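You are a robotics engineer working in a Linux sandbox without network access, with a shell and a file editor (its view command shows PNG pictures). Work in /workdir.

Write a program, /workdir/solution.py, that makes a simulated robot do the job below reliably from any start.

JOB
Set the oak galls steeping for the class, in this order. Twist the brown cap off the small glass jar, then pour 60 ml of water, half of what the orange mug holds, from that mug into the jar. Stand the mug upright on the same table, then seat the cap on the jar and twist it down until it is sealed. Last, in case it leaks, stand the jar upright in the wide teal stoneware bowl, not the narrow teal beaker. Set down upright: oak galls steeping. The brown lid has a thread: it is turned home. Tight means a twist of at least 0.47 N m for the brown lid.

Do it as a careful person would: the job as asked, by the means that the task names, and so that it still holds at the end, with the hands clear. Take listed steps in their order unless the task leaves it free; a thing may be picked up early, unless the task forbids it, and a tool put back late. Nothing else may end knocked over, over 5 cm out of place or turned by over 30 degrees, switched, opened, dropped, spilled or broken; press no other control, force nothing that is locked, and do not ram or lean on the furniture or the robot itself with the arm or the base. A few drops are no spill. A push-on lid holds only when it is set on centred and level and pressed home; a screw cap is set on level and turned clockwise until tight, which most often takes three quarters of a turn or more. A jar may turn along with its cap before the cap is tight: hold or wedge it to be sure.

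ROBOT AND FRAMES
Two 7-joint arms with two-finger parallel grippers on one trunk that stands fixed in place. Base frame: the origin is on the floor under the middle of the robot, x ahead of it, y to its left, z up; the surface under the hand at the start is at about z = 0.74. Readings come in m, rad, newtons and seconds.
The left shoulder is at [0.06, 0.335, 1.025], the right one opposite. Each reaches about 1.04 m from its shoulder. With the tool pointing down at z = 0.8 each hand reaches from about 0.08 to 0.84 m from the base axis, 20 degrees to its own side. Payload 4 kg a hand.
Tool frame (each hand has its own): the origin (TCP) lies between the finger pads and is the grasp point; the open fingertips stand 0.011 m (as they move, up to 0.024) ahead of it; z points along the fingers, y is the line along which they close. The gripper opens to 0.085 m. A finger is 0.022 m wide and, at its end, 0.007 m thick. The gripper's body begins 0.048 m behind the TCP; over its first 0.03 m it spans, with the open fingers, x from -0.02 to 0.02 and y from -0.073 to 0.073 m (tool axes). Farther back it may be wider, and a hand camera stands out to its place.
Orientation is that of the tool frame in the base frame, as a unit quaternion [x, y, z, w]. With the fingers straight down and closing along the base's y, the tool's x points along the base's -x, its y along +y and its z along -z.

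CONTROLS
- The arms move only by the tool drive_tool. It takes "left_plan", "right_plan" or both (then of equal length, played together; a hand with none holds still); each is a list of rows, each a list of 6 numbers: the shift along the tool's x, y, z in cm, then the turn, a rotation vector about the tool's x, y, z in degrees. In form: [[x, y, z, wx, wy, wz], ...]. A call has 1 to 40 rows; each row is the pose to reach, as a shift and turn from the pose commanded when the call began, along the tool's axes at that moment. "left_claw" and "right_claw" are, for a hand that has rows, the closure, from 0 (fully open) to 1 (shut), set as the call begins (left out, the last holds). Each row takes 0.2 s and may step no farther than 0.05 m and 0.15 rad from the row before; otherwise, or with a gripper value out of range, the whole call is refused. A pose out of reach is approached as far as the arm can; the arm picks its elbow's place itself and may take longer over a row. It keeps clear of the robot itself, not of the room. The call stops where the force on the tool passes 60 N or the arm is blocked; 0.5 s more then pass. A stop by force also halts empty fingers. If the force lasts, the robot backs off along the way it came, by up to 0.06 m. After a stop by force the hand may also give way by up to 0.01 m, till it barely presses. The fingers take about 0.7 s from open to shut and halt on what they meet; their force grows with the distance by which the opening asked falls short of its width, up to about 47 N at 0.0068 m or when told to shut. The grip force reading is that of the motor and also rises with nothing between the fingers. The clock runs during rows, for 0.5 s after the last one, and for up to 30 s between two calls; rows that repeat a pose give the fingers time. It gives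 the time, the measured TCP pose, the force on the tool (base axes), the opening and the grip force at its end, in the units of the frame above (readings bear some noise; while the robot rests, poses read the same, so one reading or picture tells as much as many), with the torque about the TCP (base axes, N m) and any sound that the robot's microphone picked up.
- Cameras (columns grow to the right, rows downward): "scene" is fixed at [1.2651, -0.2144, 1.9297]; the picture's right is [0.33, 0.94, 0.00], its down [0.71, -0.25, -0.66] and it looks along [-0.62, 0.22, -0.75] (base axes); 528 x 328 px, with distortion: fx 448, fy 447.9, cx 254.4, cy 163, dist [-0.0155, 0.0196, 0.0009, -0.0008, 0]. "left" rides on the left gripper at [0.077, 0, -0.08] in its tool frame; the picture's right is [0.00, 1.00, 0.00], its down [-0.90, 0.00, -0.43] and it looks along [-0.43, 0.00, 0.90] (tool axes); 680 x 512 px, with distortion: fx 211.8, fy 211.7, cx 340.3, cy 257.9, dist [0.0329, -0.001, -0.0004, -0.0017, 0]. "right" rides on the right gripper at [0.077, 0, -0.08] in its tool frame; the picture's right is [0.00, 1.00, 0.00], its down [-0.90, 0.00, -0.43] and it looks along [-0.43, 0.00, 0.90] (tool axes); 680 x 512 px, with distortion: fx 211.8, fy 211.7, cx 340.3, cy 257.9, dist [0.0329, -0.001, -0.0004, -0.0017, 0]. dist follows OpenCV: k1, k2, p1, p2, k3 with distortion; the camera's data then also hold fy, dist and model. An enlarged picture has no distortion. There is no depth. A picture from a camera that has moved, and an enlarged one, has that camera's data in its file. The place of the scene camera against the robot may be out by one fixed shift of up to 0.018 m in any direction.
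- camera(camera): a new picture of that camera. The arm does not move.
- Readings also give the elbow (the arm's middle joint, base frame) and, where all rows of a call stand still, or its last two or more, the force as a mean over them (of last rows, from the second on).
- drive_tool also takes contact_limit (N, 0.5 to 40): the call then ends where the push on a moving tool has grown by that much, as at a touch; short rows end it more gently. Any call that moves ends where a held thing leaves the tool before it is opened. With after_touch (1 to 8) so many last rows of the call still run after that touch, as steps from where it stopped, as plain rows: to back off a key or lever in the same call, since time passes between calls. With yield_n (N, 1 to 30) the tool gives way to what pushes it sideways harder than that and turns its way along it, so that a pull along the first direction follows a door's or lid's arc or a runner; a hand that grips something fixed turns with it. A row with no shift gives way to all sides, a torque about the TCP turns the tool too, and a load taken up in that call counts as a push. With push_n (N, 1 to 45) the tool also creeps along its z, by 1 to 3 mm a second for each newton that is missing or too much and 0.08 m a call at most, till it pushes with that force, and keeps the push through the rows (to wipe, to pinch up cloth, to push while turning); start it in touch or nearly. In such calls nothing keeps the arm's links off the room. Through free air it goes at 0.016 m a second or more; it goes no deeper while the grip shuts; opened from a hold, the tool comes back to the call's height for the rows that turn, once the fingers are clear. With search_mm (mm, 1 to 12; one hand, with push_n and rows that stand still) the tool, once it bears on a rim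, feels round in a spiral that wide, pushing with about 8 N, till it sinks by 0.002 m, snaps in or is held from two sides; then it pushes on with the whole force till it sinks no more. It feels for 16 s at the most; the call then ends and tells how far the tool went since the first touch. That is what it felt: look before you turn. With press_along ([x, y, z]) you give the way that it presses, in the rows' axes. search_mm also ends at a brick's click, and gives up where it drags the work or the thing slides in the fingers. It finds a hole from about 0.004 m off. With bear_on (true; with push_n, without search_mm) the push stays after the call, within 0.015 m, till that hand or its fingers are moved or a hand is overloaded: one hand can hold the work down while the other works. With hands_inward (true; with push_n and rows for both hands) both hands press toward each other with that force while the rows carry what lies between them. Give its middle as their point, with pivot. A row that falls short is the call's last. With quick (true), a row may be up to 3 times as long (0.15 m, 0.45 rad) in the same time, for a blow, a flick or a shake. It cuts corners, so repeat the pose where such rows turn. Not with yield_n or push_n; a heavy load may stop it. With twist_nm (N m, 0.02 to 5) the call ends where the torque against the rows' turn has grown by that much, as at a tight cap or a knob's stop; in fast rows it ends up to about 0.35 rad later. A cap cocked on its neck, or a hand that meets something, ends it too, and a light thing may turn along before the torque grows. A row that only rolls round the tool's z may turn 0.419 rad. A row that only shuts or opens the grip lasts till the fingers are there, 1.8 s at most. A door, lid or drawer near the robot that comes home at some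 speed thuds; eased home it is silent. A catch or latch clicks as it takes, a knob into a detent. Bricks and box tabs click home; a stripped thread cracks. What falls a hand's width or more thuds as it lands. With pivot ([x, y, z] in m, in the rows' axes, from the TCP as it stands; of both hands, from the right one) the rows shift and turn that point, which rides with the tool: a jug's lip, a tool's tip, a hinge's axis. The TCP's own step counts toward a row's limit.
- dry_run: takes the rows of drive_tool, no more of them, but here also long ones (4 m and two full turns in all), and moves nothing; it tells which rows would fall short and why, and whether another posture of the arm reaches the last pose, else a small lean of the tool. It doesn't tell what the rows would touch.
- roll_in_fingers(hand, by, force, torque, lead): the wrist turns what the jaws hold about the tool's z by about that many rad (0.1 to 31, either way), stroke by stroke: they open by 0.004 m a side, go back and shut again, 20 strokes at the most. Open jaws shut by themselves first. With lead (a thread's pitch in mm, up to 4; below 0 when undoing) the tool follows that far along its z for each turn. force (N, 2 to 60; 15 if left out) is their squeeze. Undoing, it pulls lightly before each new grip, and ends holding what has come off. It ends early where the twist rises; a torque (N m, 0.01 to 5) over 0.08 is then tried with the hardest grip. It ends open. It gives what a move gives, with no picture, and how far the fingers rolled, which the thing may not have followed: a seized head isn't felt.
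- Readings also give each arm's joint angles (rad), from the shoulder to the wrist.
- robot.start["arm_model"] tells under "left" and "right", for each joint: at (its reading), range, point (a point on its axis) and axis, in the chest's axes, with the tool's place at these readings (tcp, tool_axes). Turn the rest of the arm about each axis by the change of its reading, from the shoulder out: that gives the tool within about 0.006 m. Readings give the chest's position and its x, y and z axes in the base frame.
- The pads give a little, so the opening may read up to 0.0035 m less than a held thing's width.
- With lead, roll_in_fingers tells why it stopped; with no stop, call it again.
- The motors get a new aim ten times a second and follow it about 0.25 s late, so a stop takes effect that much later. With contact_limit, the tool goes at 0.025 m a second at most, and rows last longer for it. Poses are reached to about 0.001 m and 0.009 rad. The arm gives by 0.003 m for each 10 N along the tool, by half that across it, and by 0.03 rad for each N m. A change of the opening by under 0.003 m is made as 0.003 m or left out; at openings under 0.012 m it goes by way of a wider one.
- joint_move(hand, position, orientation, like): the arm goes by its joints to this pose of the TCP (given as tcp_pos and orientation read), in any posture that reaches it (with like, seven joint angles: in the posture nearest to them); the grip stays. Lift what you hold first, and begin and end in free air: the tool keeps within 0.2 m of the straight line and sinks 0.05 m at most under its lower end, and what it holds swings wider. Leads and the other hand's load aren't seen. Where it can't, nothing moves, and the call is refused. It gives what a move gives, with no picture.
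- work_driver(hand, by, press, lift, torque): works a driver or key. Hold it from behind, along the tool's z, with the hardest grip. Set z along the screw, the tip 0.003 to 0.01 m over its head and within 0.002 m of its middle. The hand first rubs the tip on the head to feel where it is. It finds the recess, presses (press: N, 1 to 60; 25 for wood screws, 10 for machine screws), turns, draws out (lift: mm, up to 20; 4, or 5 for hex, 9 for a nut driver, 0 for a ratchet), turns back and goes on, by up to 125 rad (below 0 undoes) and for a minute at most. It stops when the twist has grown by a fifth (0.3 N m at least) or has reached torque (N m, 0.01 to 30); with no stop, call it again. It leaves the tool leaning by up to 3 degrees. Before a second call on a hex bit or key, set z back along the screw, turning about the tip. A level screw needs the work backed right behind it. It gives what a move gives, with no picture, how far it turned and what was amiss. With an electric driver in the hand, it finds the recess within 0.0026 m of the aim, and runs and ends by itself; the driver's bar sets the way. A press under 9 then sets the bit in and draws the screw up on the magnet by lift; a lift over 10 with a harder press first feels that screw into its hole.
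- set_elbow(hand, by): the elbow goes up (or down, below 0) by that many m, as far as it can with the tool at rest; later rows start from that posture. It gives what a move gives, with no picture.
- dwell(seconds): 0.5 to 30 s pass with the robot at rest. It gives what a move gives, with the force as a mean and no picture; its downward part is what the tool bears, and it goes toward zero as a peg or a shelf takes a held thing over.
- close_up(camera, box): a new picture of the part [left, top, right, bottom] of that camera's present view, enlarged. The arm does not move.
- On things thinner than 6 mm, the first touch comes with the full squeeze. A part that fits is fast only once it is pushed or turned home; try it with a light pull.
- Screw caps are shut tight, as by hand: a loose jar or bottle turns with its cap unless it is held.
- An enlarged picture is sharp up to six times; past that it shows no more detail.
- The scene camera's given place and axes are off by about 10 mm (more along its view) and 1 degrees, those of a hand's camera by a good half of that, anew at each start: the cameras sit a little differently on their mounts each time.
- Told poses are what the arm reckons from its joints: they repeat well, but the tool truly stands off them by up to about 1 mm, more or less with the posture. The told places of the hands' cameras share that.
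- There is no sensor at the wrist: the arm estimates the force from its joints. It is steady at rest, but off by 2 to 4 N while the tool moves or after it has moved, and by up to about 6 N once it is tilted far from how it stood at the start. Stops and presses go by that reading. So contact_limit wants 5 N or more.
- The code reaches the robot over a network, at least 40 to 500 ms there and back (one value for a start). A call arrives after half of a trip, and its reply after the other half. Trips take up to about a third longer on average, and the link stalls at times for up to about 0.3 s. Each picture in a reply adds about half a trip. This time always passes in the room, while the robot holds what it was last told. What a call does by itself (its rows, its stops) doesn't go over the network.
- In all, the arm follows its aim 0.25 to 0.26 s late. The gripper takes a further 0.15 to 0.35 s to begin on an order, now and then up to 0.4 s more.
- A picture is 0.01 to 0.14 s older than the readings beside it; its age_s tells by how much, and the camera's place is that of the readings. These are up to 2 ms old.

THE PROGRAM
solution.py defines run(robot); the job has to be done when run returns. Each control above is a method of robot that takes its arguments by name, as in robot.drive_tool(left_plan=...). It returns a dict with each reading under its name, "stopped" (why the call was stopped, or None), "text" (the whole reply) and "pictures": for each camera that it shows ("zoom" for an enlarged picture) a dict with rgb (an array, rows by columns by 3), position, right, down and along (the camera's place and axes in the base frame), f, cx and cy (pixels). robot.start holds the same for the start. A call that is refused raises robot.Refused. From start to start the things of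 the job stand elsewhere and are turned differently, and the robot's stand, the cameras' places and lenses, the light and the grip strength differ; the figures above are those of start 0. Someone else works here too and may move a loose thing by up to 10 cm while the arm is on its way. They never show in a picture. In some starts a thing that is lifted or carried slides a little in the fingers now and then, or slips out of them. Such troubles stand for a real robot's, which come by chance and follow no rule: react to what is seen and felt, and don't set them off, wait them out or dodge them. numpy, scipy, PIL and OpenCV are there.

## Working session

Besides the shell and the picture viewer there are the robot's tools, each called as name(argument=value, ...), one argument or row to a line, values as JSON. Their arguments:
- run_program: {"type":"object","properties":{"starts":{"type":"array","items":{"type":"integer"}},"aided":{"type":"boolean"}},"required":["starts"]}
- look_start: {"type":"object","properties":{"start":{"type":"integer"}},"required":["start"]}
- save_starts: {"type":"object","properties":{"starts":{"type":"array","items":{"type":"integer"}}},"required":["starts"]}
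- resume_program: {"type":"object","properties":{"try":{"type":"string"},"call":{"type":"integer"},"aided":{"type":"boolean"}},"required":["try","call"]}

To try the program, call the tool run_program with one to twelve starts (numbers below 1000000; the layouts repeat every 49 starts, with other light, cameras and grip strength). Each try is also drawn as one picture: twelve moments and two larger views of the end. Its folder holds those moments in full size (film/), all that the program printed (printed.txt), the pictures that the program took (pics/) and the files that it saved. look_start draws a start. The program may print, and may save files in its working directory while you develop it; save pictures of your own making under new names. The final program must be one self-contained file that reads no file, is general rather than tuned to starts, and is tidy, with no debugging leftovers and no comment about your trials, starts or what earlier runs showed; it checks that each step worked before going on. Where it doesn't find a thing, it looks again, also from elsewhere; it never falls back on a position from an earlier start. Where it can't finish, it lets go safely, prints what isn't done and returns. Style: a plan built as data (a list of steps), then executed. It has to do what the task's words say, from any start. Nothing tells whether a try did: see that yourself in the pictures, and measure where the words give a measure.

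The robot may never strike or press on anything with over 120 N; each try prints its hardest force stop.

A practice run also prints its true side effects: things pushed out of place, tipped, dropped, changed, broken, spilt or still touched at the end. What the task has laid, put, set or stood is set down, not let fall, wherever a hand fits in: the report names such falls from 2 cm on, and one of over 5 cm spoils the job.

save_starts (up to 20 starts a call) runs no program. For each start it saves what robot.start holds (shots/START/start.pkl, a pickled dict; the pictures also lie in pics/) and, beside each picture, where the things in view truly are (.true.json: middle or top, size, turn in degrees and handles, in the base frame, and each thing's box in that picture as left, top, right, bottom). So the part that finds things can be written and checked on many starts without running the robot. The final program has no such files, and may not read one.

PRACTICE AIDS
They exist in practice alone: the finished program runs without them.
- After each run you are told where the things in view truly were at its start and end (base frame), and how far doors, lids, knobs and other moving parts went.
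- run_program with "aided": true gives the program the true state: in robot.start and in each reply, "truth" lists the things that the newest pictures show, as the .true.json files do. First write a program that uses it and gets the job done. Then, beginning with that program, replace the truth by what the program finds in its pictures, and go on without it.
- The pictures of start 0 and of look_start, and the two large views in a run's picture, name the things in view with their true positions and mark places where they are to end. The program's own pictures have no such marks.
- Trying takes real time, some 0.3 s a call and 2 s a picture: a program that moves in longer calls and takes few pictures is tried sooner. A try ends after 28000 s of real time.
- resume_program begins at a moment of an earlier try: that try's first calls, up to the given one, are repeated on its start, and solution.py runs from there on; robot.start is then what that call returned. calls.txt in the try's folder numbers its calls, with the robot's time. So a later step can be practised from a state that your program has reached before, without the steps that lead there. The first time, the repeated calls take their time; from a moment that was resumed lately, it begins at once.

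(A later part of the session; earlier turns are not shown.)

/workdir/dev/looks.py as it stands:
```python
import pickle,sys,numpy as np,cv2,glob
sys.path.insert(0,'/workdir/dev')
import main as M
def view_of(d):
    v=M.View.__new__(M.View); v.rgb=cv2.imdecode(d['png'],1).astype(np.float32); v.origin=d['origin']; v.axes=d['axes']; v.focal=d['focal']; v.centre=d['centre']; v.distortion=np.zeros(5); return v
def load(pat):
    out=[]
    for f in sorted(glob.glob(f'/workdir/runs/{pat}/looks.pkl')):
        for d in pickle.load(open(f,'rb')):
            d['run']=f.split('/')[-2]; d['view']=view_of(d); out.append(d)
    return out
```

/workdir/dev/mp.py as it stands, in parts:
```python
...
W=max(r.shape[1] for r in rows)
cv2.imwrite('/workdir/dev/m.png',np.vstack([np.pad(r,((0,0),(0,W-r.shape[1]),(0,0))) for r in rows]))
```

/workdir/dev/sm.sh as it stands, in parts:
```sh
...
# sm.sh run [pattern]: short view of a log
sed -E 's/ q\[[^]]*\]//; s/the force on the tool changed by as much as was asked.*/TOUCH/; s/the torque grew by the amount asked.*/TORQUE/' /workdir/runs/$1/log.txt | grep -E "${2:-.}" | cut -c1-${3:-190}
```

```bash
cd /workdir; sed -n '/== STEP pour/,$p' runs/031_start6/log.txt | sed -E 's/the force on the tool changed by as much as was asked.*/TOUCH/' | cut -c1-250 | head -70
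```

```text
== STEP pour 60 ml into the jar and stand the mug upright
94 t232 {'right_plan': 7} [0.4648, 0.05, 0.9592] y-40.2 l0.1 t-0.1 F[0.5, -0.4, 0.0] Mz0.0 w0.0853 q[0.39, 0.77, -0.75, 1.19, 0.5, 1.36, 1.34] 
   evidence 0.82 next 0.22 at [0.4626 0.051 ]
   LOC 95 jar z0.8235 -> [0.4631 0.051 ] err [ 1.1 -0. ] moved [-0.6  1. ]
96 t236 {'right_plan': 13} [0.401, -0.3618, 1.0484] y-129.9 l0.0 t-0.1 F[0.0, 1.2, -0.6] Mz-0.13 w0.0853 q[-0.47, 0.12, -0.42, 1.74, 0.05, 1.3, 0.92] 
97 t239 {'left_plan': 11} [0.3149, 0.1015, 0.9195] y59.8 l-0.2 t0.4 F[0.6, 2.5, 0.1] Mz-0.12 w0.0853 q[0.4, 0.28, -0.4, 2.01, 0.15, 0.88, 1.21] 
   evidence 0.87 next 0.28 at [0.3141 0.1003]
   LOC 98 mug z0.835 -> [0.3153 0.1011] err [-0.2  1.4] moved [ 0.2 -0.2]
   handle 146.0 true 149.0
   water 120.8
99 t243 {'right_plan': 17} [0.4229, -0.1681, 0.9806] y-14.9 l0.0 t0.0 F[0.5, -1.0, 1.1] Mz-0.04 w0.0853 q[-0.21, 0.4, -0.87, 1.73, 0.34, 1.16, 2.13] 
100 t244 {'left_plan': 2} [0.3516, 0.1558, 0.9597] y56.0 l0.3 t-0.4 F[-0.3, -1.4, 1.2] Mz-0.01 w0.0853 q[0.2, 0.2, -0.39, 1.96, 0.08, 1.0, 1.54] 
101 t247 {'left_plan': 11} [0.3521, 0.1554, 0.9309] y56.2 l75.0 t0.1 F[-1.4, 1.8, 0.7] Mz0.5 w0.0853 q[-0.46, 0.95, -0.46, 1.79, -0.59, 1.42, 2.56] 
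102 t252 {'left_plan': 25, 'contact_limit': 8} [0.3519, 0.1557, 0.8105] y56.2 l74.9 t0.2 F[-0.5, 0.2, 4.1] Mz0.21 w0.0853 q[-0.43, 1.22, -0.41, 1.72, -0.52, 1.28, 2.68] 
   evidence 0.87 next 0.30 at [0.3143 0.0991]
   LOC 103 mug z0.835 -> [0.314  0.0991] err [-1.4 -0.6] moved [-1.2 -2. ]
   evidence 0.78 next 0.23 at [0.4631 0.05  ]
   LOC 104 jar z0.8235 -> [0.4633 0.0499] err [ 1.3 -1.1] moved [ 0.2 -1.1]
105 t256 {'left_plan': 14, 'contact_limit': 8} [0.3166, 0.1039, 0.794] y55.8 l74.9 t-0.1 F[0.2, 2.8, 1.8] Mz0.18 w0.0853 q[-0.36, 1.26, -0.44, 1.84, -0.59, 1.1, 2.74] 
106 t258 {'left_plan': 2, 'left_claw': 0.23} [0.3171, 0.104, 0.7943] y55.8 l74.9 t-0.2 F[0.9, 3.1, 3.3] Mz0.25 w0.0785 q[-0.36, 1.25, -0.44, 1.84, -0.59, 1.1, 2.74] 
   evidence 0.86 next 0.36 at [0.3135 0.0996]
   LOC 107 mug z0.8355235428646923 -> [0.3134 0.0997] err [-1.  0.] moved [-2.1 -1.8]
108 t260 {'left_plan': 8} [0.3164, 0.1037, 0.9129] y55.8 l74.9 t-0.1 F[-1.2, 0.2, -4.4] Mz0.21 w0.0796 q[-0.4, 0.97, -0.52, 1.92, -0.65, 1.23, 2.61] 
109 t263 {'left_plan': 8} [0.4283, 0.0777, 0.9114] y56.1 l75.3 t-0.1 F[-1.6, 1.5, -2.4] Mz0.32 w0.0796 q[-0.28, 1.09, -0.5, 1.52, -0.66, 1.42, 2.41] 
   evidence 0.34 next 0.33 at [0.5047 0.0743]
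   LOC 110 mug z0.9526235428646923 -> None err None moved None
111 t265 {'left_plan': 8} [0.3171, 0.1044, 0.9147] y55.9 l74.8 t0.1 F[-0.1, 2.0, -4.2] Mz0.3 w0.0785 q[-0.4, 0.97, -0.52, 1.92, -0.66, 1.24, 2.6] 
112 t270 {'left_plan': 25, 'contact_limit': 8} [0.3164, 0.1035, 0.8043] y55.9 l74.8 t0.1 F[0.7, -0.2, -0.4] Mz-0.06 w0.0785 q[-0.36, 1.23, -0.45, 1.85, -0.6, 1.11, 2.72] stopped in row 25 (left hand): TOUCH
113 t272 {'left_plan': 2, 'left_claw': 0.0} [0.3164, 0.1035, 0.8039] y55.9 l75.2 t-0.1 F[-0.7, 1.4, -0.2] Mz0.26 w0.0853 q[-0.37, 1.24, -0.45, 1.85, -0.6, 1.11, 2.73] 
114 t274 {'left_plan': 7} [0.3522, 0.1555, 0.8105] y55.9 l74.8 t-0.1 F[-3.0, -0.9, -1.3] Mz0.46 w0.0853 q[-0.43, 1.22, -0.42, 1.72, -0.52, 1.28, 2.68] 
115 t276 {'left_plan': 5} [0.3519, 0.1551, 0.93] y56.4 l74.7 t-0.0 F[-0.8, 1.0, -3.4] Mz0.1 w0.0853 q[-0.47, 0.95, -0.47, 1.79, -0.59, 1.41, 2.56] 
116 t278 {'left_plan': 11} [0.3525, 0.1559, 0.9617] y55.8 l0.3 t0.2 F[-0.7, 0.2, 0.0] Mz-0.11 w0.0853 q[0.2, 0.2, -0.39, 1.94, 0.09, 1.01, 1.54] 
   cpu 0.6 {'oak gall jar': ([0.462, 0.051, 0.789], -70.0, 0), 'mug': ([0.418, 0.222, 0.771], 55.0, 89), 'stoneware bowl': ([0.383, -0.254, 0.786], 12.0, 0), 'brown lid': ([0.482, -0.101, 0.747], 72.0, 0)}
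## Setback in 'pour 60 ml into the jar and stand the mug upright': the mug is not to be seen in the hand
== STEP pour 60 ml into the jar and stand the mug upright
117 t281 {'left_plan': 11} [0.4, 0.3607, 1.0494] y130.1 l-0.2 t0.2 F[-0.4, 0.1, 0.4] Mz-0.06 w0.0853 q[-0.12, 0.1, -0.03, 1.75, 0.0, 1.3, 0.96] 
118 t283 {'right_plan': 6} [0.463, 0.0517, 0.9584] y-40.2 l0.1 t-0.1 F[-0.5, -0.2, 1.6] Mz-0.03 w0.0853 q[0.44, 0.74, -0.63, 1.2, 0.42, 1.34, 1.4] 
   evidence 0.81 next 0.20 at [0.4641 0.051 ]
   LOC 119 jar z0.8235 -> [0.4636 0.0508] err [ 1.6 -0.2] moved [ 0.6 -0.2]
120 t287 {'right_plan': 13} [0.4014, -0.3613, 1.0493] y-129.8 l0.3 t-0.0 F[0.4, 0.3, 0.7] Mz-0.06 w0.0853 q[-0.31, 0.1, -0.24, 1.74, 0.02, 1.3, 0.95] 
121 t290 {'left_plan': 11} [0.3152, 0.1002, 0.921] y60.1 l0.2 t-0.1 F[-0.9, 2.0, 2.0] Mz0.03 w0.0853 q[0.36, 0.28, -0.46, 2.01, 0.16, 0.88, 1.2] 
   evidence 0.39 next 0.34 at [0.3423 0.1021]
   LOC 122 mug z0.835 -> None err None moved None
123 t292 {'left_plan': 7} [0.43, 0.3005, 1.0804] y40.0 l-20.0 t0.1 F[-0.7, 0.1, -0.1] Mz-0.09 w0.0853 q[0.03, 0.01, -0.3, 1.8, 0.33, 1.17, 2.02] 
125 t294 {'left_plan': 6} [0.3503, 0.1695, 1.1094] y24.7 l0.0 t0.0 F[0.6, 0.8, -0.3] Mz0.04 w0.0853 q[0.13, 0.06, -0.39, 1.6, 0.02, 1.49, 2.18] 
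127 t298 {'left_plan': 16} [0.3905, 0.1509, 1.0303] y110.1 l19.9 t-0.0 F[-2.4, 0.7, 1.0] Mz0.27 w0.0853 q[0.05, 0.05, -0.22, 1.93, -0.33, 0.98, 1.11] 
129 t303 {'left_plan': 18} [0.3998, 0.1294, 1.0705] y-159.9 l-9.6 t0.2 F[-0.2, 1.5, -0.9] Mz-0.13 w0.0853 q[0.32, 0.29, -0.16, 1.45, -0.08, 1.51, -0.82] 
131 t307 {'left_plan': 17} [0.3902, 0.3003, 1.0299] y-69.8 l14.8 t-0.5 F[0.2, -1.3, -0.2] Mz-0.09 w0.0853 q[0.35, 0.19, 0.09, 1.74, 0.19, 1.38, -2.24] 
133 t313 {'left_plan': 26} [0.3994, 0.3599, 1.0501] y129.8 l0.1 t-0.4 F[-0.3, -0.5, -0.3] Mz-0.1 w0.0853 q[0.04, 0.08, 0.14, 1.76, -0.01, 1.29, 0.98] 
   evidence 0.61 next 0.55 at [0.752 0.138]
   handle 318.0 true 55.0
134 t318 {'left_plan': 19} [0.74, 0.1383, 0.9176] y60.0 l-0.2 t0.0 F[-0.4, 0.7, 2.1] Mz-0.03 w0.0853 q[0.27, 1.28, -0.11, 0.03, 0.11, 1.83, 1.82] 
   cpu 0.7 {'oak gall jar': ([0.462, 0.051, 0.789], -70.0, 0), 'mug': ([0.418, 0.222, 0.771], 55.0, 89), 'stoneware bowl': ([0.383, -0.254, 0.786], 12.0, 0), 'brown lid': ([0.482, -0.101, 0.747], 72.0, 0)}
## Setback in 'pour 60 ml into the jar and stand the mug upright': the left arm stopped short (out of reach)
== STEP pour 60 ml into the jar and stand the mug upright
135 t324 {'left_plan': 19} [0.4001, 0.3605, 1.0497] y130.1 l0.2 t0.3 F[-0.1, -1.6, 0.0] Mz-0.09 w0.0853 q[0.02, 0.09, 0.13, 1.75, -0.02, 1.3, 0.99] 
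136 t327 {'right_plan': 13} [0.4639, 0.0513, 0.9575] y-39.8 l-0.3 t-0.1 F[1.0, -0.6, 1.5] Mz-0.27 w0.0853 q[0.45, 0.74, -0.62, 1.2, 0.42, 1.33, 1.4] 
   evidence 0.83 next 0.20 at [0.4636 0.0508]
   LOC 137 jar z0.8235 -> [0.4635 0.0508] err [ 1.5 -0.2] moved [-0.1  0. ]
138 t331 {'right_plan': 13} [0.399, -0.3602, 1.049] y-130.5 l0.1 t-0.2 F[1.3, 0.7, 1.1] Mz-0.09 w0.0853 q[-0.3, 0.1, -0.23, 1.75, 0.02, 1.3, 0.93] 
139 t336 {'left_plan': 19} [0.741, 0.1385, 0.9192] y60.1 l-0.3 t-0.2 F[-0.2, 1.3, 1.3] Mz-0.05 w0.0853 q[0.27, 1.28, -0.13, 0.04, 0.13, 1.83, 1.82] 
   evidence 0.54 next 0.47 at [0.776 0.117]
   LOC 140 mug z0.835 -> [0.7737 0.1182] err [366.  -89.1] moved [ 21.7 -19.8]
   handle 55.0 true 55.0
   water 241.9
141 t342 {'left_plan': 16} [0.7354, 0.1183, 0.9207] y59.6 l0.2 t-0.6 F[-3.5, 2.0, -0.2] Mz-0.31 w0.0853 q[0.3, 1.26, -0.16, 0.06, 0.15, 1.81, 1.79] 
   cpu 0.3 {'oak gall jar': ([0.462, 0.051, 0.789], -70.0, 0), 'mug': ([0.418, 0.222, 0.771], 55.0, 89), 'stoneware bowl': ([0.383, -0.254, 0.786], 12.0, 0), 'brown lid': ([0.482, -0.101, 0.747], 72.0, 0)}
## Setback in 'pour 60 ml into the jar and stand the mug upright': the left arm stopped short (out of reach)
== STEP pour 60 ml into the jar and stand the mug upright
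142 t347 {'left_plan': 18} [0.3981, 0.358, 1.052] y130.2 l-0.2 t0.4 F[-0.2, 0.1, 0.9] Mz-0.15 w0.0853 q[-0.02, 0.09, 0.08, 1.75, -0.01, 1.31, 0.96] 
```

View /workdir/runs/031_start6/film.png

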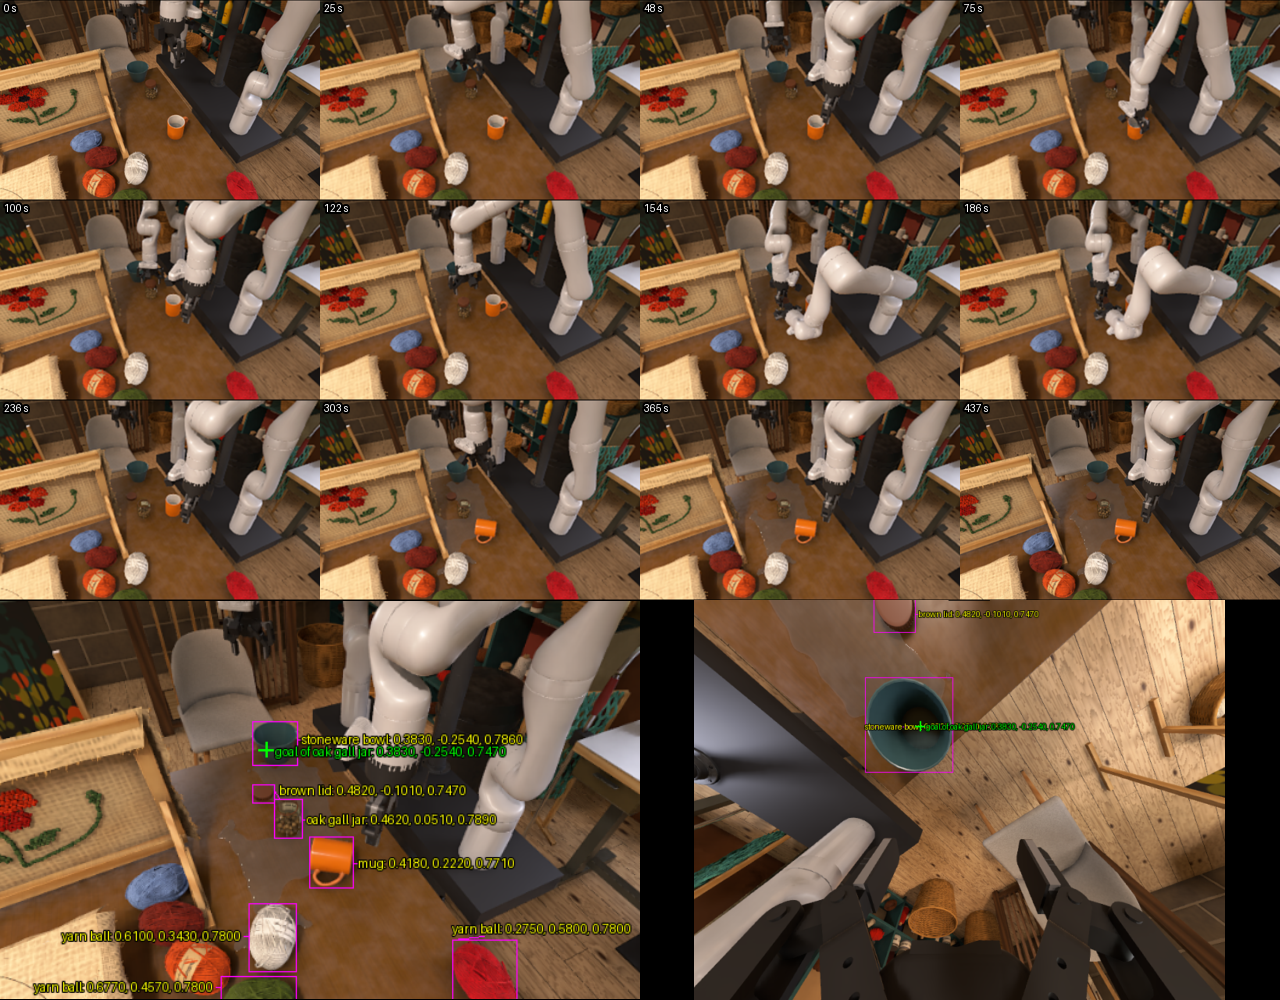

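```bash
cd /workdir/dev; cat > show.py <<'EOF'
from looks import *
# show.py ncols run:n ...
L={}
ims=[]
for a in sys.argv[2:]:
    r,n=a.split(':')
    if r not in L: L[r]={d['n']:d for d in load(r)}
    for k in n.split(','):
        im=np.uint8(L[r][int(k)]['view'].rgb)[...,::-1]; h=400
        im=cv2.resize(im,(int(im.shape[1]*h/im.shape[0]),h)); cv2.putText(im,r[4:]+':'+k,(5,16),0,0.5,(0,255,255),1); ims.append(im)
n=int(sys.argv[1]); rows=[np.hstack(ims[i:i+n]) for i in range(0,len(ims),n)]
W=max(r.shape[1] for r in rows)
cv2.imwrite('/workdir/dev/m.png',np.vstack([np.pad(r,((0,0),(0,W-r.shape[1]),(0,0))) for r in rows]))
EOF
for s in 10 28; do sed -n '/== STEP pour/,/Poured/p' ../runs/031_start$s/log.txt | sed -E 's/ q\[[^]]*\]//; s/the force on the tool changed by as much as was asked.*/TOUCH/' | grep -E "l7[45]|mug z|handle|water|##|cpu" | cut -c1-200; echo; done
```

```text
   LOC 97 mug z0.835 -> [0.3173 0.0991] err [0.7 0.1] moved [ 0.2 -0.1]
   handle 147.0 true 150.0
   water 119.2
100 t239 {'left_plan': 11} [0.3532, 0.1539, 0.93] y57.2 l75.0 t-0.1 F[3.1, 1.5, 1.8] Mz-0.49 w0.0852 
101 t244 {'left_plan': 24, 'contact_limit': 8} [0.353, 0.1545, 0.8108] y57.1 l74.9 t-0.1 F[3.5, 0.9, 2.3] Mz-0.45 w0.0852 
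   LOC 102 mug z0.835 -> [0.3162 0.0974] err [-0.4 -1.6] moved [-1.1 -1.7]
104 t248 {'left_plan': 14, 'contact_limit': 8} [0.3186, 0.1018, 0.7938] y56.9 l74.9 t0.3 F[3.0, 2.0, -0.3] Mz-0.52 w0.0852 
105 t249 {'left_plan': 2, 'left_claw': 0.23} [0.3186, 0.1015, 0.7939] y57.0 l75.0 t0.3 F[3.2, 1.0, 0.7] Mz-0.42 w0.0784 
   LOC 106 mug z0.8351235428646924 -> [0.3167 0.0982] err [ 0.1 -0.8] moved [-0.3 -0.9]
107 t252 {'left_plan': 8} [0.3189, 0.1017, 0.9137] y56.9 l75.2 t-0.2 F[2.8, -0.1, -3.4] Mz-0.63 w0.0776 
108 t254 {'left_plan': 8} [0.4242, 0.0763, 0.9113] y56.9 l74.6 t0.3 F[1.0, 1.1, -4.3] Mz-0.26 w0.0776 
   LOC 109 mug z0.9525235428646923 -> None err None moved None
110 t256 {'left_plan': 8} [0.3189, 0.1014, 0.9146] y57.1 l75.1 t0.2 F[3.4, 0.9, -4.2] Mz-0.62 w0.0776 
111 t262 {'left_plan': 25, 'contact_limit': 8} [0.3195, 0.101, 0.796] y57.0 l75.1 t-0.3 F[2.2, 1.1, -2.5] Mz-0.22 w0.0776 stopped in row 25 (left hand): TOUCH
112 t263 {'left_plan': 2, 'left_claw': 0.0} [0.3195, 0.101, 0.796] y57.0 l75.1 t-0.3 F[2.4, 1.3, 0.2] Mz-0.26 w0.0852 
113 t265 {'left_plan': 7} [0.3531, 0.1541, 0.8104] y57.0 l75.0 t-0.3 F[2.5, -0.4, 0.2] Mz-0.57 w0.0852 
114 t267 {'left_plan': 5} [0.3531, 0.1541, 0.931] y57.0 l74.8 t0.1 F[2.0, 0.7, -2.3] Mz-0.43 w0.0852 
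   cpu 0.6 {'oak gall jar': ([0.459, 0.05, 0.789], 114.0, 0), 'mug': ([0.303, 0.106, 0.787], 155.0, 0), 'stoneware bowl': ([0.434, -0.27, 0.786], 81.0, 0), 'brown lid': ([0.339, -0.1, 0.747], -106.0, 
## Setback in 'pour 60 ml into the jar and stand the mug upright': the mug is not to be seen in the hand
   LOC 121 mug z0.835 -> [0.3197 0.0989] err [0.4 0.5] moved [ 2.4 -0.1]
   handle 153.0 true 155.0
   water 118.8
124 t288 {'left_plan': 11} [0.3497, 0.1572, 0.9297] y63.0 l75.2 t0.2 F[2.9, 0.1, 1.0] Mz-0.44 w0.0852 
125 t294 {'left_plan': 24, 'contact_limit': 8} [0.3498, 0.1577, 0.8103] y63.1 l74.6 t-0.0 F[2.5, 0.2, 1.2] Mz-0.52 w0.0852 
   LOC 126 mug z0.835 -> [0.3186 0.0976] err [-0.7 -0.8] moved [-1.1 -1.3]
128 t298 {'left_plan': 14, 'contact_limit': 8} [0.3208, 0.1013, 0.7948] y63.1 l75.1 t0.1 F[2.9, 1.3, -0.8] Mz-0.4 w0.0852 
129 t299 {'left_plan': 2, 'left_claw': 0.23} [0.3208, 0.1016, 0.795] y63.0 l75.1 t0.1 F[2.4, 1.8, 0.2] Mz-0.39 w0.0784 
   LOC 130 mug z0.8362235428646924 -> [0.3194 0.0989] err [0.1 0.5] moved [-0.1 -0.1]
131 t301 {'left_plan': 8} [0.3206, 0.1016, 0.9136] y63.0 l75.1 t0.1 F[1.2, 0.6, -4.0] Mz-0.39 w0.0784 
132 t303 {'left_plan': 7} [0.421, 0.0723, 0.9119] y62.9 l75.2 t-0.3 F[1.6, 1.8, -3.9] Mz-0.15 w0.078 
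   LOC 133 mug z0.9531235428646924 -> [0.4209 0.0722] err [1.4 2.2] moved [1.2 2.4]
134 t308 {'left_plan': 19} [0.4058, 0.0806, 0.8912] y63.7 l74.2 t55.0 F[2.6, 2.5, -2.2] Mz-0.43 w0.078 
136 t314 {'left_plan': 30} [0.4065, 0.0817, 0.9002] y62.7 l75.4 t43.3 F[2.2, 0.5, -3.5] Mz-0.37 w0.078 
137 t318 {'left_plan': 15} [0.4208, 0.0724, 0.9127] y63.0 l75.2 t-0.0 F[3.4, 1.3, -3.4] Mz-0.62 w0.078 
138 t320 {'left_plan': 7} [0.3208, 0.1013, 0.9128] y63.1 l74.6 t-0.2 F[3.1, 0.0, -3.0] Mz-0.66 w0.0776 
139 t326 {'left_plan': 25, 'contact_limit': 8} [0.3217, 0.1013, 0.7973] y63.2 l75.0 t-0.1 F[1.6, 1.2, -3.4] Mz-0.4 w0.0776 stopped in row 25 (left hand): TOUCH
140 t327 {'left_plan': 2, 'left_claw': 0.0} [0.3216, 0.1009, 0.7973] y63.0 l75.1 t-0.1 F[2.1, 1.1, -0.2] Mz-0.51 w0.0852 
141 t329 {'left_plan': 7} [0.3493, 0.158, 0.8111] y63.2 l75.0 t-0.2 F[2.3, 0.1, -0.5] Mz-0.59 w0.0852 
142 t331 {'left_plan': 4} [0.349, 0.1574, 0.9306] y62.7 l75.1 t0.1 F[3.2, 1.6, -0.9] Mz-0.52 w0.0852 
   LOC 146 mug z0.835 -> [0.3213 0.0986] err [1.2 0.2] moved [ 1.6 -0.3]
   handle 160.0 true 162.0
   water 53.4
## Poured 66 ml of 119 ml, by the level in the mug.

   LOC 101 mug z0.835 -> [0.3155 0.099 ] err [ 0.8 -0.2] moved [0.2 0.1]
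   handle 149.0 true 151.0
   water 121.2
104 t274 {'left_plan': 11} [0.3494, 0.1557, 0.9308] y58.8 l75.0 t-0.3 F[0.0, -1.1, -1.5] Mz0.22 w0.0851 
105 t280 {'left_plan': 25, 'contact_limit': 8} [0.3488, 0.155, 0.8099] y58.7 l75.2 t0.2 F[1.5, -0.8, -0.8] Mz-0.02 w0.0851 
   LOC 106 mug z0.835 -> [0.3151 0.0979] err [ 0.3 -1.4] moved [-0.4 -1.2]
108 t284 {'left_plan': 13, 'contact_limit': 8} [0.3161, 0.101, 0.7943] y59.1 l75.1 t0.2 F[1.6, -0.3, -1.9] Mz-0.11 w0.0851 
109 t286 {'left_plan': 2, 'left_claw': 0.23} [0.3165, 0.1012, 0.7944] y59.2 l75.1 t0.2 F[1.8, -0.3, -1.2] Mz0.03 w0.0784 
   LOC 110 mug z0.8356235428646923 -> [0.3156 0.0978] err [-0.2 -0.5] moved [ 0.6 -0.9]
111 t288 {'left_plan': 8} [0.317, 0.1017, 0.9136] y59.1 l74.7 t-0.2 F[-0.3, -0.3, -6.4] Mz-0.16 w0.0784 
112 t291 {'left_plan': 8} [0.4238, 0.0763, 0.9113] y58.8 l75.0 t0.3 F[-0.2, -1.0, -5.3] Mz0.0 w0.0784 
   LOC 113 mug z0.9525235428646923 -> [0.4665 0.0326] err [ 43.8 -41.7] moved [ 44.2 -41.3]
114 t294 {'left_plan': 8} [0.3177, 0.1019, 0.9137] y59.1 l75.0 t-0.0 F[0.1, -0.5, -4.7] Mz0.04 w0.0784 
115 t300 {'left_plan': 25, 'contact_limit': 8} [0.3169, 0.1005, 0.7948] y59.0 l75.1 t0.2 F[0.0, -2.3, 0.3] Mz0.39 w0.0784 
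116 t302 {'left_plan': 2, 'left_claw': 0.0} [0.317, 0.1006, 0.7948] y59.0 l75.1 t0.2 F[-0.4, -0.8, -1.6] Mz0.27 w0.0851 
117 t304 {'left_plan': 7} [0.3497, 0.1566, 0.8088] y59.0 l74.8 t-0.3 F[0.2, 0.5, -1.2] Mz0.1 w0.0851 
118 t306 {'left_plan': 5} [0.3487, 0.1553, 0.9308] y59.0 l74.8 t-0.2 F[0.3, -1.2, -2.8] Mz0.01 w0.0851 
   cpu 0.7 {'oak gall jar': ([0.461, 0.052, 0.789], -145.0, 0), 'mug': ([0.3, 0.107, 0.787], 151.0, 0), 'stoneware bowl': ([0.428, -0.202, 0.786], -178.0, 0), 'brown lid': ([0.321, -0.099, 0.747], -9.
## Setback in 'pour 60 ml into the jar and stand the mug upright': the mug has slid in the fingers
   LOC 125 mug z0.835 -> [0.3159 0.0983] err [0.1 0. ] moved [ 0.4 -0.8]
   handle 149.0 true 151.0
   water 121.5
128 t330 {'left_plan': 11} [0.3505, 0.1541, 0.9306] y58.7 l74.8 t-0.1 F[0.3, -1.1, -0.9] Mz0.02 w0.0851 
129 t336 {'left_plan': 25, 'contact_limit': 8} [0.3493, 0.155, 0.8098] y59.2 l74.8 t-0.0 F[0.8, -0.5, -0.4] Mz0.22 w0.0851 
   LOC 130 mug z0.835 -> [0.3154 0.0966] err [-0.3 -1.7] moved [-0.5 -1.7]
132 t341 {'left_plan': 13, 'contact_limit': 8} [0.3166, 0.1012, 0.794] y59.1 l75.1 t0.4 F[0.6, -0.8, -0.4] Mz0.05 w0.0851 
133 t342 {'left_plan': 2, 'left_claw': 0.23} [0.3171, 0.101, 0.7939] y58.9 l75.4 t0.4 F[-0.4, 0.2, -0.7] Mz-0.03 w0.0784 
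   LOC 134 mug z0.8351235428646924 -> [0.3157 0.0966] err [-0.  -1.7] moved [ 0.1 -1.9]
135 t345 {'left_plan': 8} [0.3165, 0.1, 0.9145] y59.0 l74.9 t-0.1 F[0.8, -0.7, -6.0] Mz-0.25 w0.0781 
136 t348 {'left_plan': 8} [0.4246, 0.0775, 0.911] y58.9 l75.0 t-0.1 F[0.5, 0.1, -6.1] Mz0.13 w0.0781 
   LOC 137 mug z0.9522235428646924 -> [0.4661 0.0349] err [ 42.7 -40.8] moved [ 43.  -40.1]
138 t350 {'left_plan': 8} [0.3173, 0.1003, 0.9149] y59.1 l74.9 t-0.1 F[-0.6, -0.6, -5.2] Mz0.08 w0.0781 
139 t356 {'left_plan': 25, 'contact_limit': 8} [0.3172, 0.1011, 0.7958] y59.0 l75.1 t0.2 F[0.4, -0.9, -5.8] Mz0.16 w0.0781 stopped in row 25 (left hand): TOUCH
140 t358 {'left_plan': 2, 'left_claw': 0.0} [0.3172, 0.101, 0.796] y59.0 l75.1 t0.2 F[0.1, -0.5, -1.6] Mz0.18 w0.0851 
141 t360 {'left_plan': 7} [0.35, 0.1554, 0.8111] y59.1 l74.8 t0.1 F[0.4, -1.2, -1.6] Mz-0.03 w0.0851 
142 t362 {'left_plan': 4} [0.3488, 0.1546, 0.9306] y59.2 l74.7 t0.1 F[1.5, -0.7, -0.5] Mz-0.15 w0.0851 
   cpu 0.6 {'oak gall jar': ([0.461, 0.052, 0.789], -145.0, 0), 'mug': ([0.3, 0.106, 0.787], 156.0, 0), 'stoneware bowl': ([0.428, -0.202, 0.786], -178.0, 0), 'brown lid': ([0.321, -0.099, 0.747], -9.
## Setback in 'pour 60 ml into the jar and stand the mug upright': the mug has slid in the fingers
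   LOC 149 mug z0.835 -> [0.3165 0.0989] err [0.1 0.3] moved [0.7 0.7]
   handle 153.0 true 156.0
   water 121.5
152 t388 {'left_plan': 11} [0.3457, 0.1572, 0.9303] y62.7 l74.9 t0.2 F[0.4, -0.4, -1.1] Mz0.12 w0.0851 
153 t393 {'left_plan': 24, 'contact_limit': 8} [0.3465, 0.158, 0.8114] y63.4 l74.8 t0.4 F[0.3, -1.1, -0.3] Mz0.1 w0.0851 
   LOC 154 mug z0.835 -> [0.3163 0.0972] err [-0.2 -1.5] moved [-0.3 -1.8]
156 t398 {'left_plan': 14, 'contact_limit': 8} [0.3175, 0.1016, 0.7943] y62.9 l74.8 t0.0 F[0.7, -1.5, -1.1] Mz-0.12 w0.0851 
157 t400 {'left_plan': 2, 'left_claw': 0.23} [0.3179, 0.1023, 0.7935] y62.9 l75.2 t-0.1 F[1.8, -2.3, -1.1] Mz-0.05 w0.0784 
   LOC 158 mug z0.8347235428646923 -> [0.3161 0.0969] err [-0.2 -1.5] moved [-0.5 -2.8]
159 t403 {'left_plan': 9} [0.317, 0.101, 0.9141] y62.9 l75.1 t-0.2 F[0.8, -0.5, -6.1] Mz-0.19 w0.0784 
160 t405 {'left_plan': 8} [0.4229, 0.0744, 0.9112] y62.9 l75.1 t-0.2 F[-0.3, -0.4, -5.4] Mz0.16 w0.0784 
   LOC 161 mug z0.9524235428646923 -> [0.4203 0.0697] err [-1.  -1.7] moved [-1.3 -2.2]
162 t410 {'left_plan': 19} [0.4071, 0.0834, 0.8912] y63.7 l74.2 t55.0 F[0.1, -0.4, -4.7] Mz0.16 w0.0784 
164 t418 {'left_plan': 30} [0.4062, 0.0828, 0.9018] y63.1 l74.8 t42.5 F[-0.7, -1.3, -4.2] Mz-0.01 w0.0784 
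165 t422 {'left_plan': 15} [0.4228, 0.075, 0.9113] y63.2 l75.2 t-0.1 F[0.6, -0.3, -2.9] Mz0.06 w0.0784 
166 t424 {'left_plan': 8} [0.3188, 0.1021, 0.914] y63.0 l75.1 t-0.1 F[1.4, -1.2, -4.5] Mz-0.15 w0.0784 
167 t430 {'left_plan': 25, 'contact_limit': 8} [0.3178, 0.1011, 0.7936] y62.9 l75.2 t-0.1 F[-0.8, -0.8, -2.9] Mz0.33 w0.0784 
168 t431 {'left_plan': 2, 'left_claw': 0.0} [0.3176, 0.1008, 0.7926] y62.9 l75.0 t-0.0 F[-0.8, -0.6, -1.7] Mz0.35 w0.0851 
169 t434 {'left_plan': 7} [0.346, 0.1582, 0.8104] y62.9 l75.0 t-0.1 F[0.5, -1.3, -0.6] Mz-0.02 w0.0851 
170 t435 {'left_plan': 5} [0.3462, 0.157, 0.931] y62.9 l75.0 t-0.0 F[0.6, -1.1, -1.0] Mz-0.2 w0.0851 
   LOC 174 mug z0.835 -> [0.3161 0.0978] err [-0.2  0.4] moved [-0.4 -1.1]
   handle 153.0 true 155.0
   water 62.6
## Poured 59 ml of 121 ml, by the level in the mug.
```

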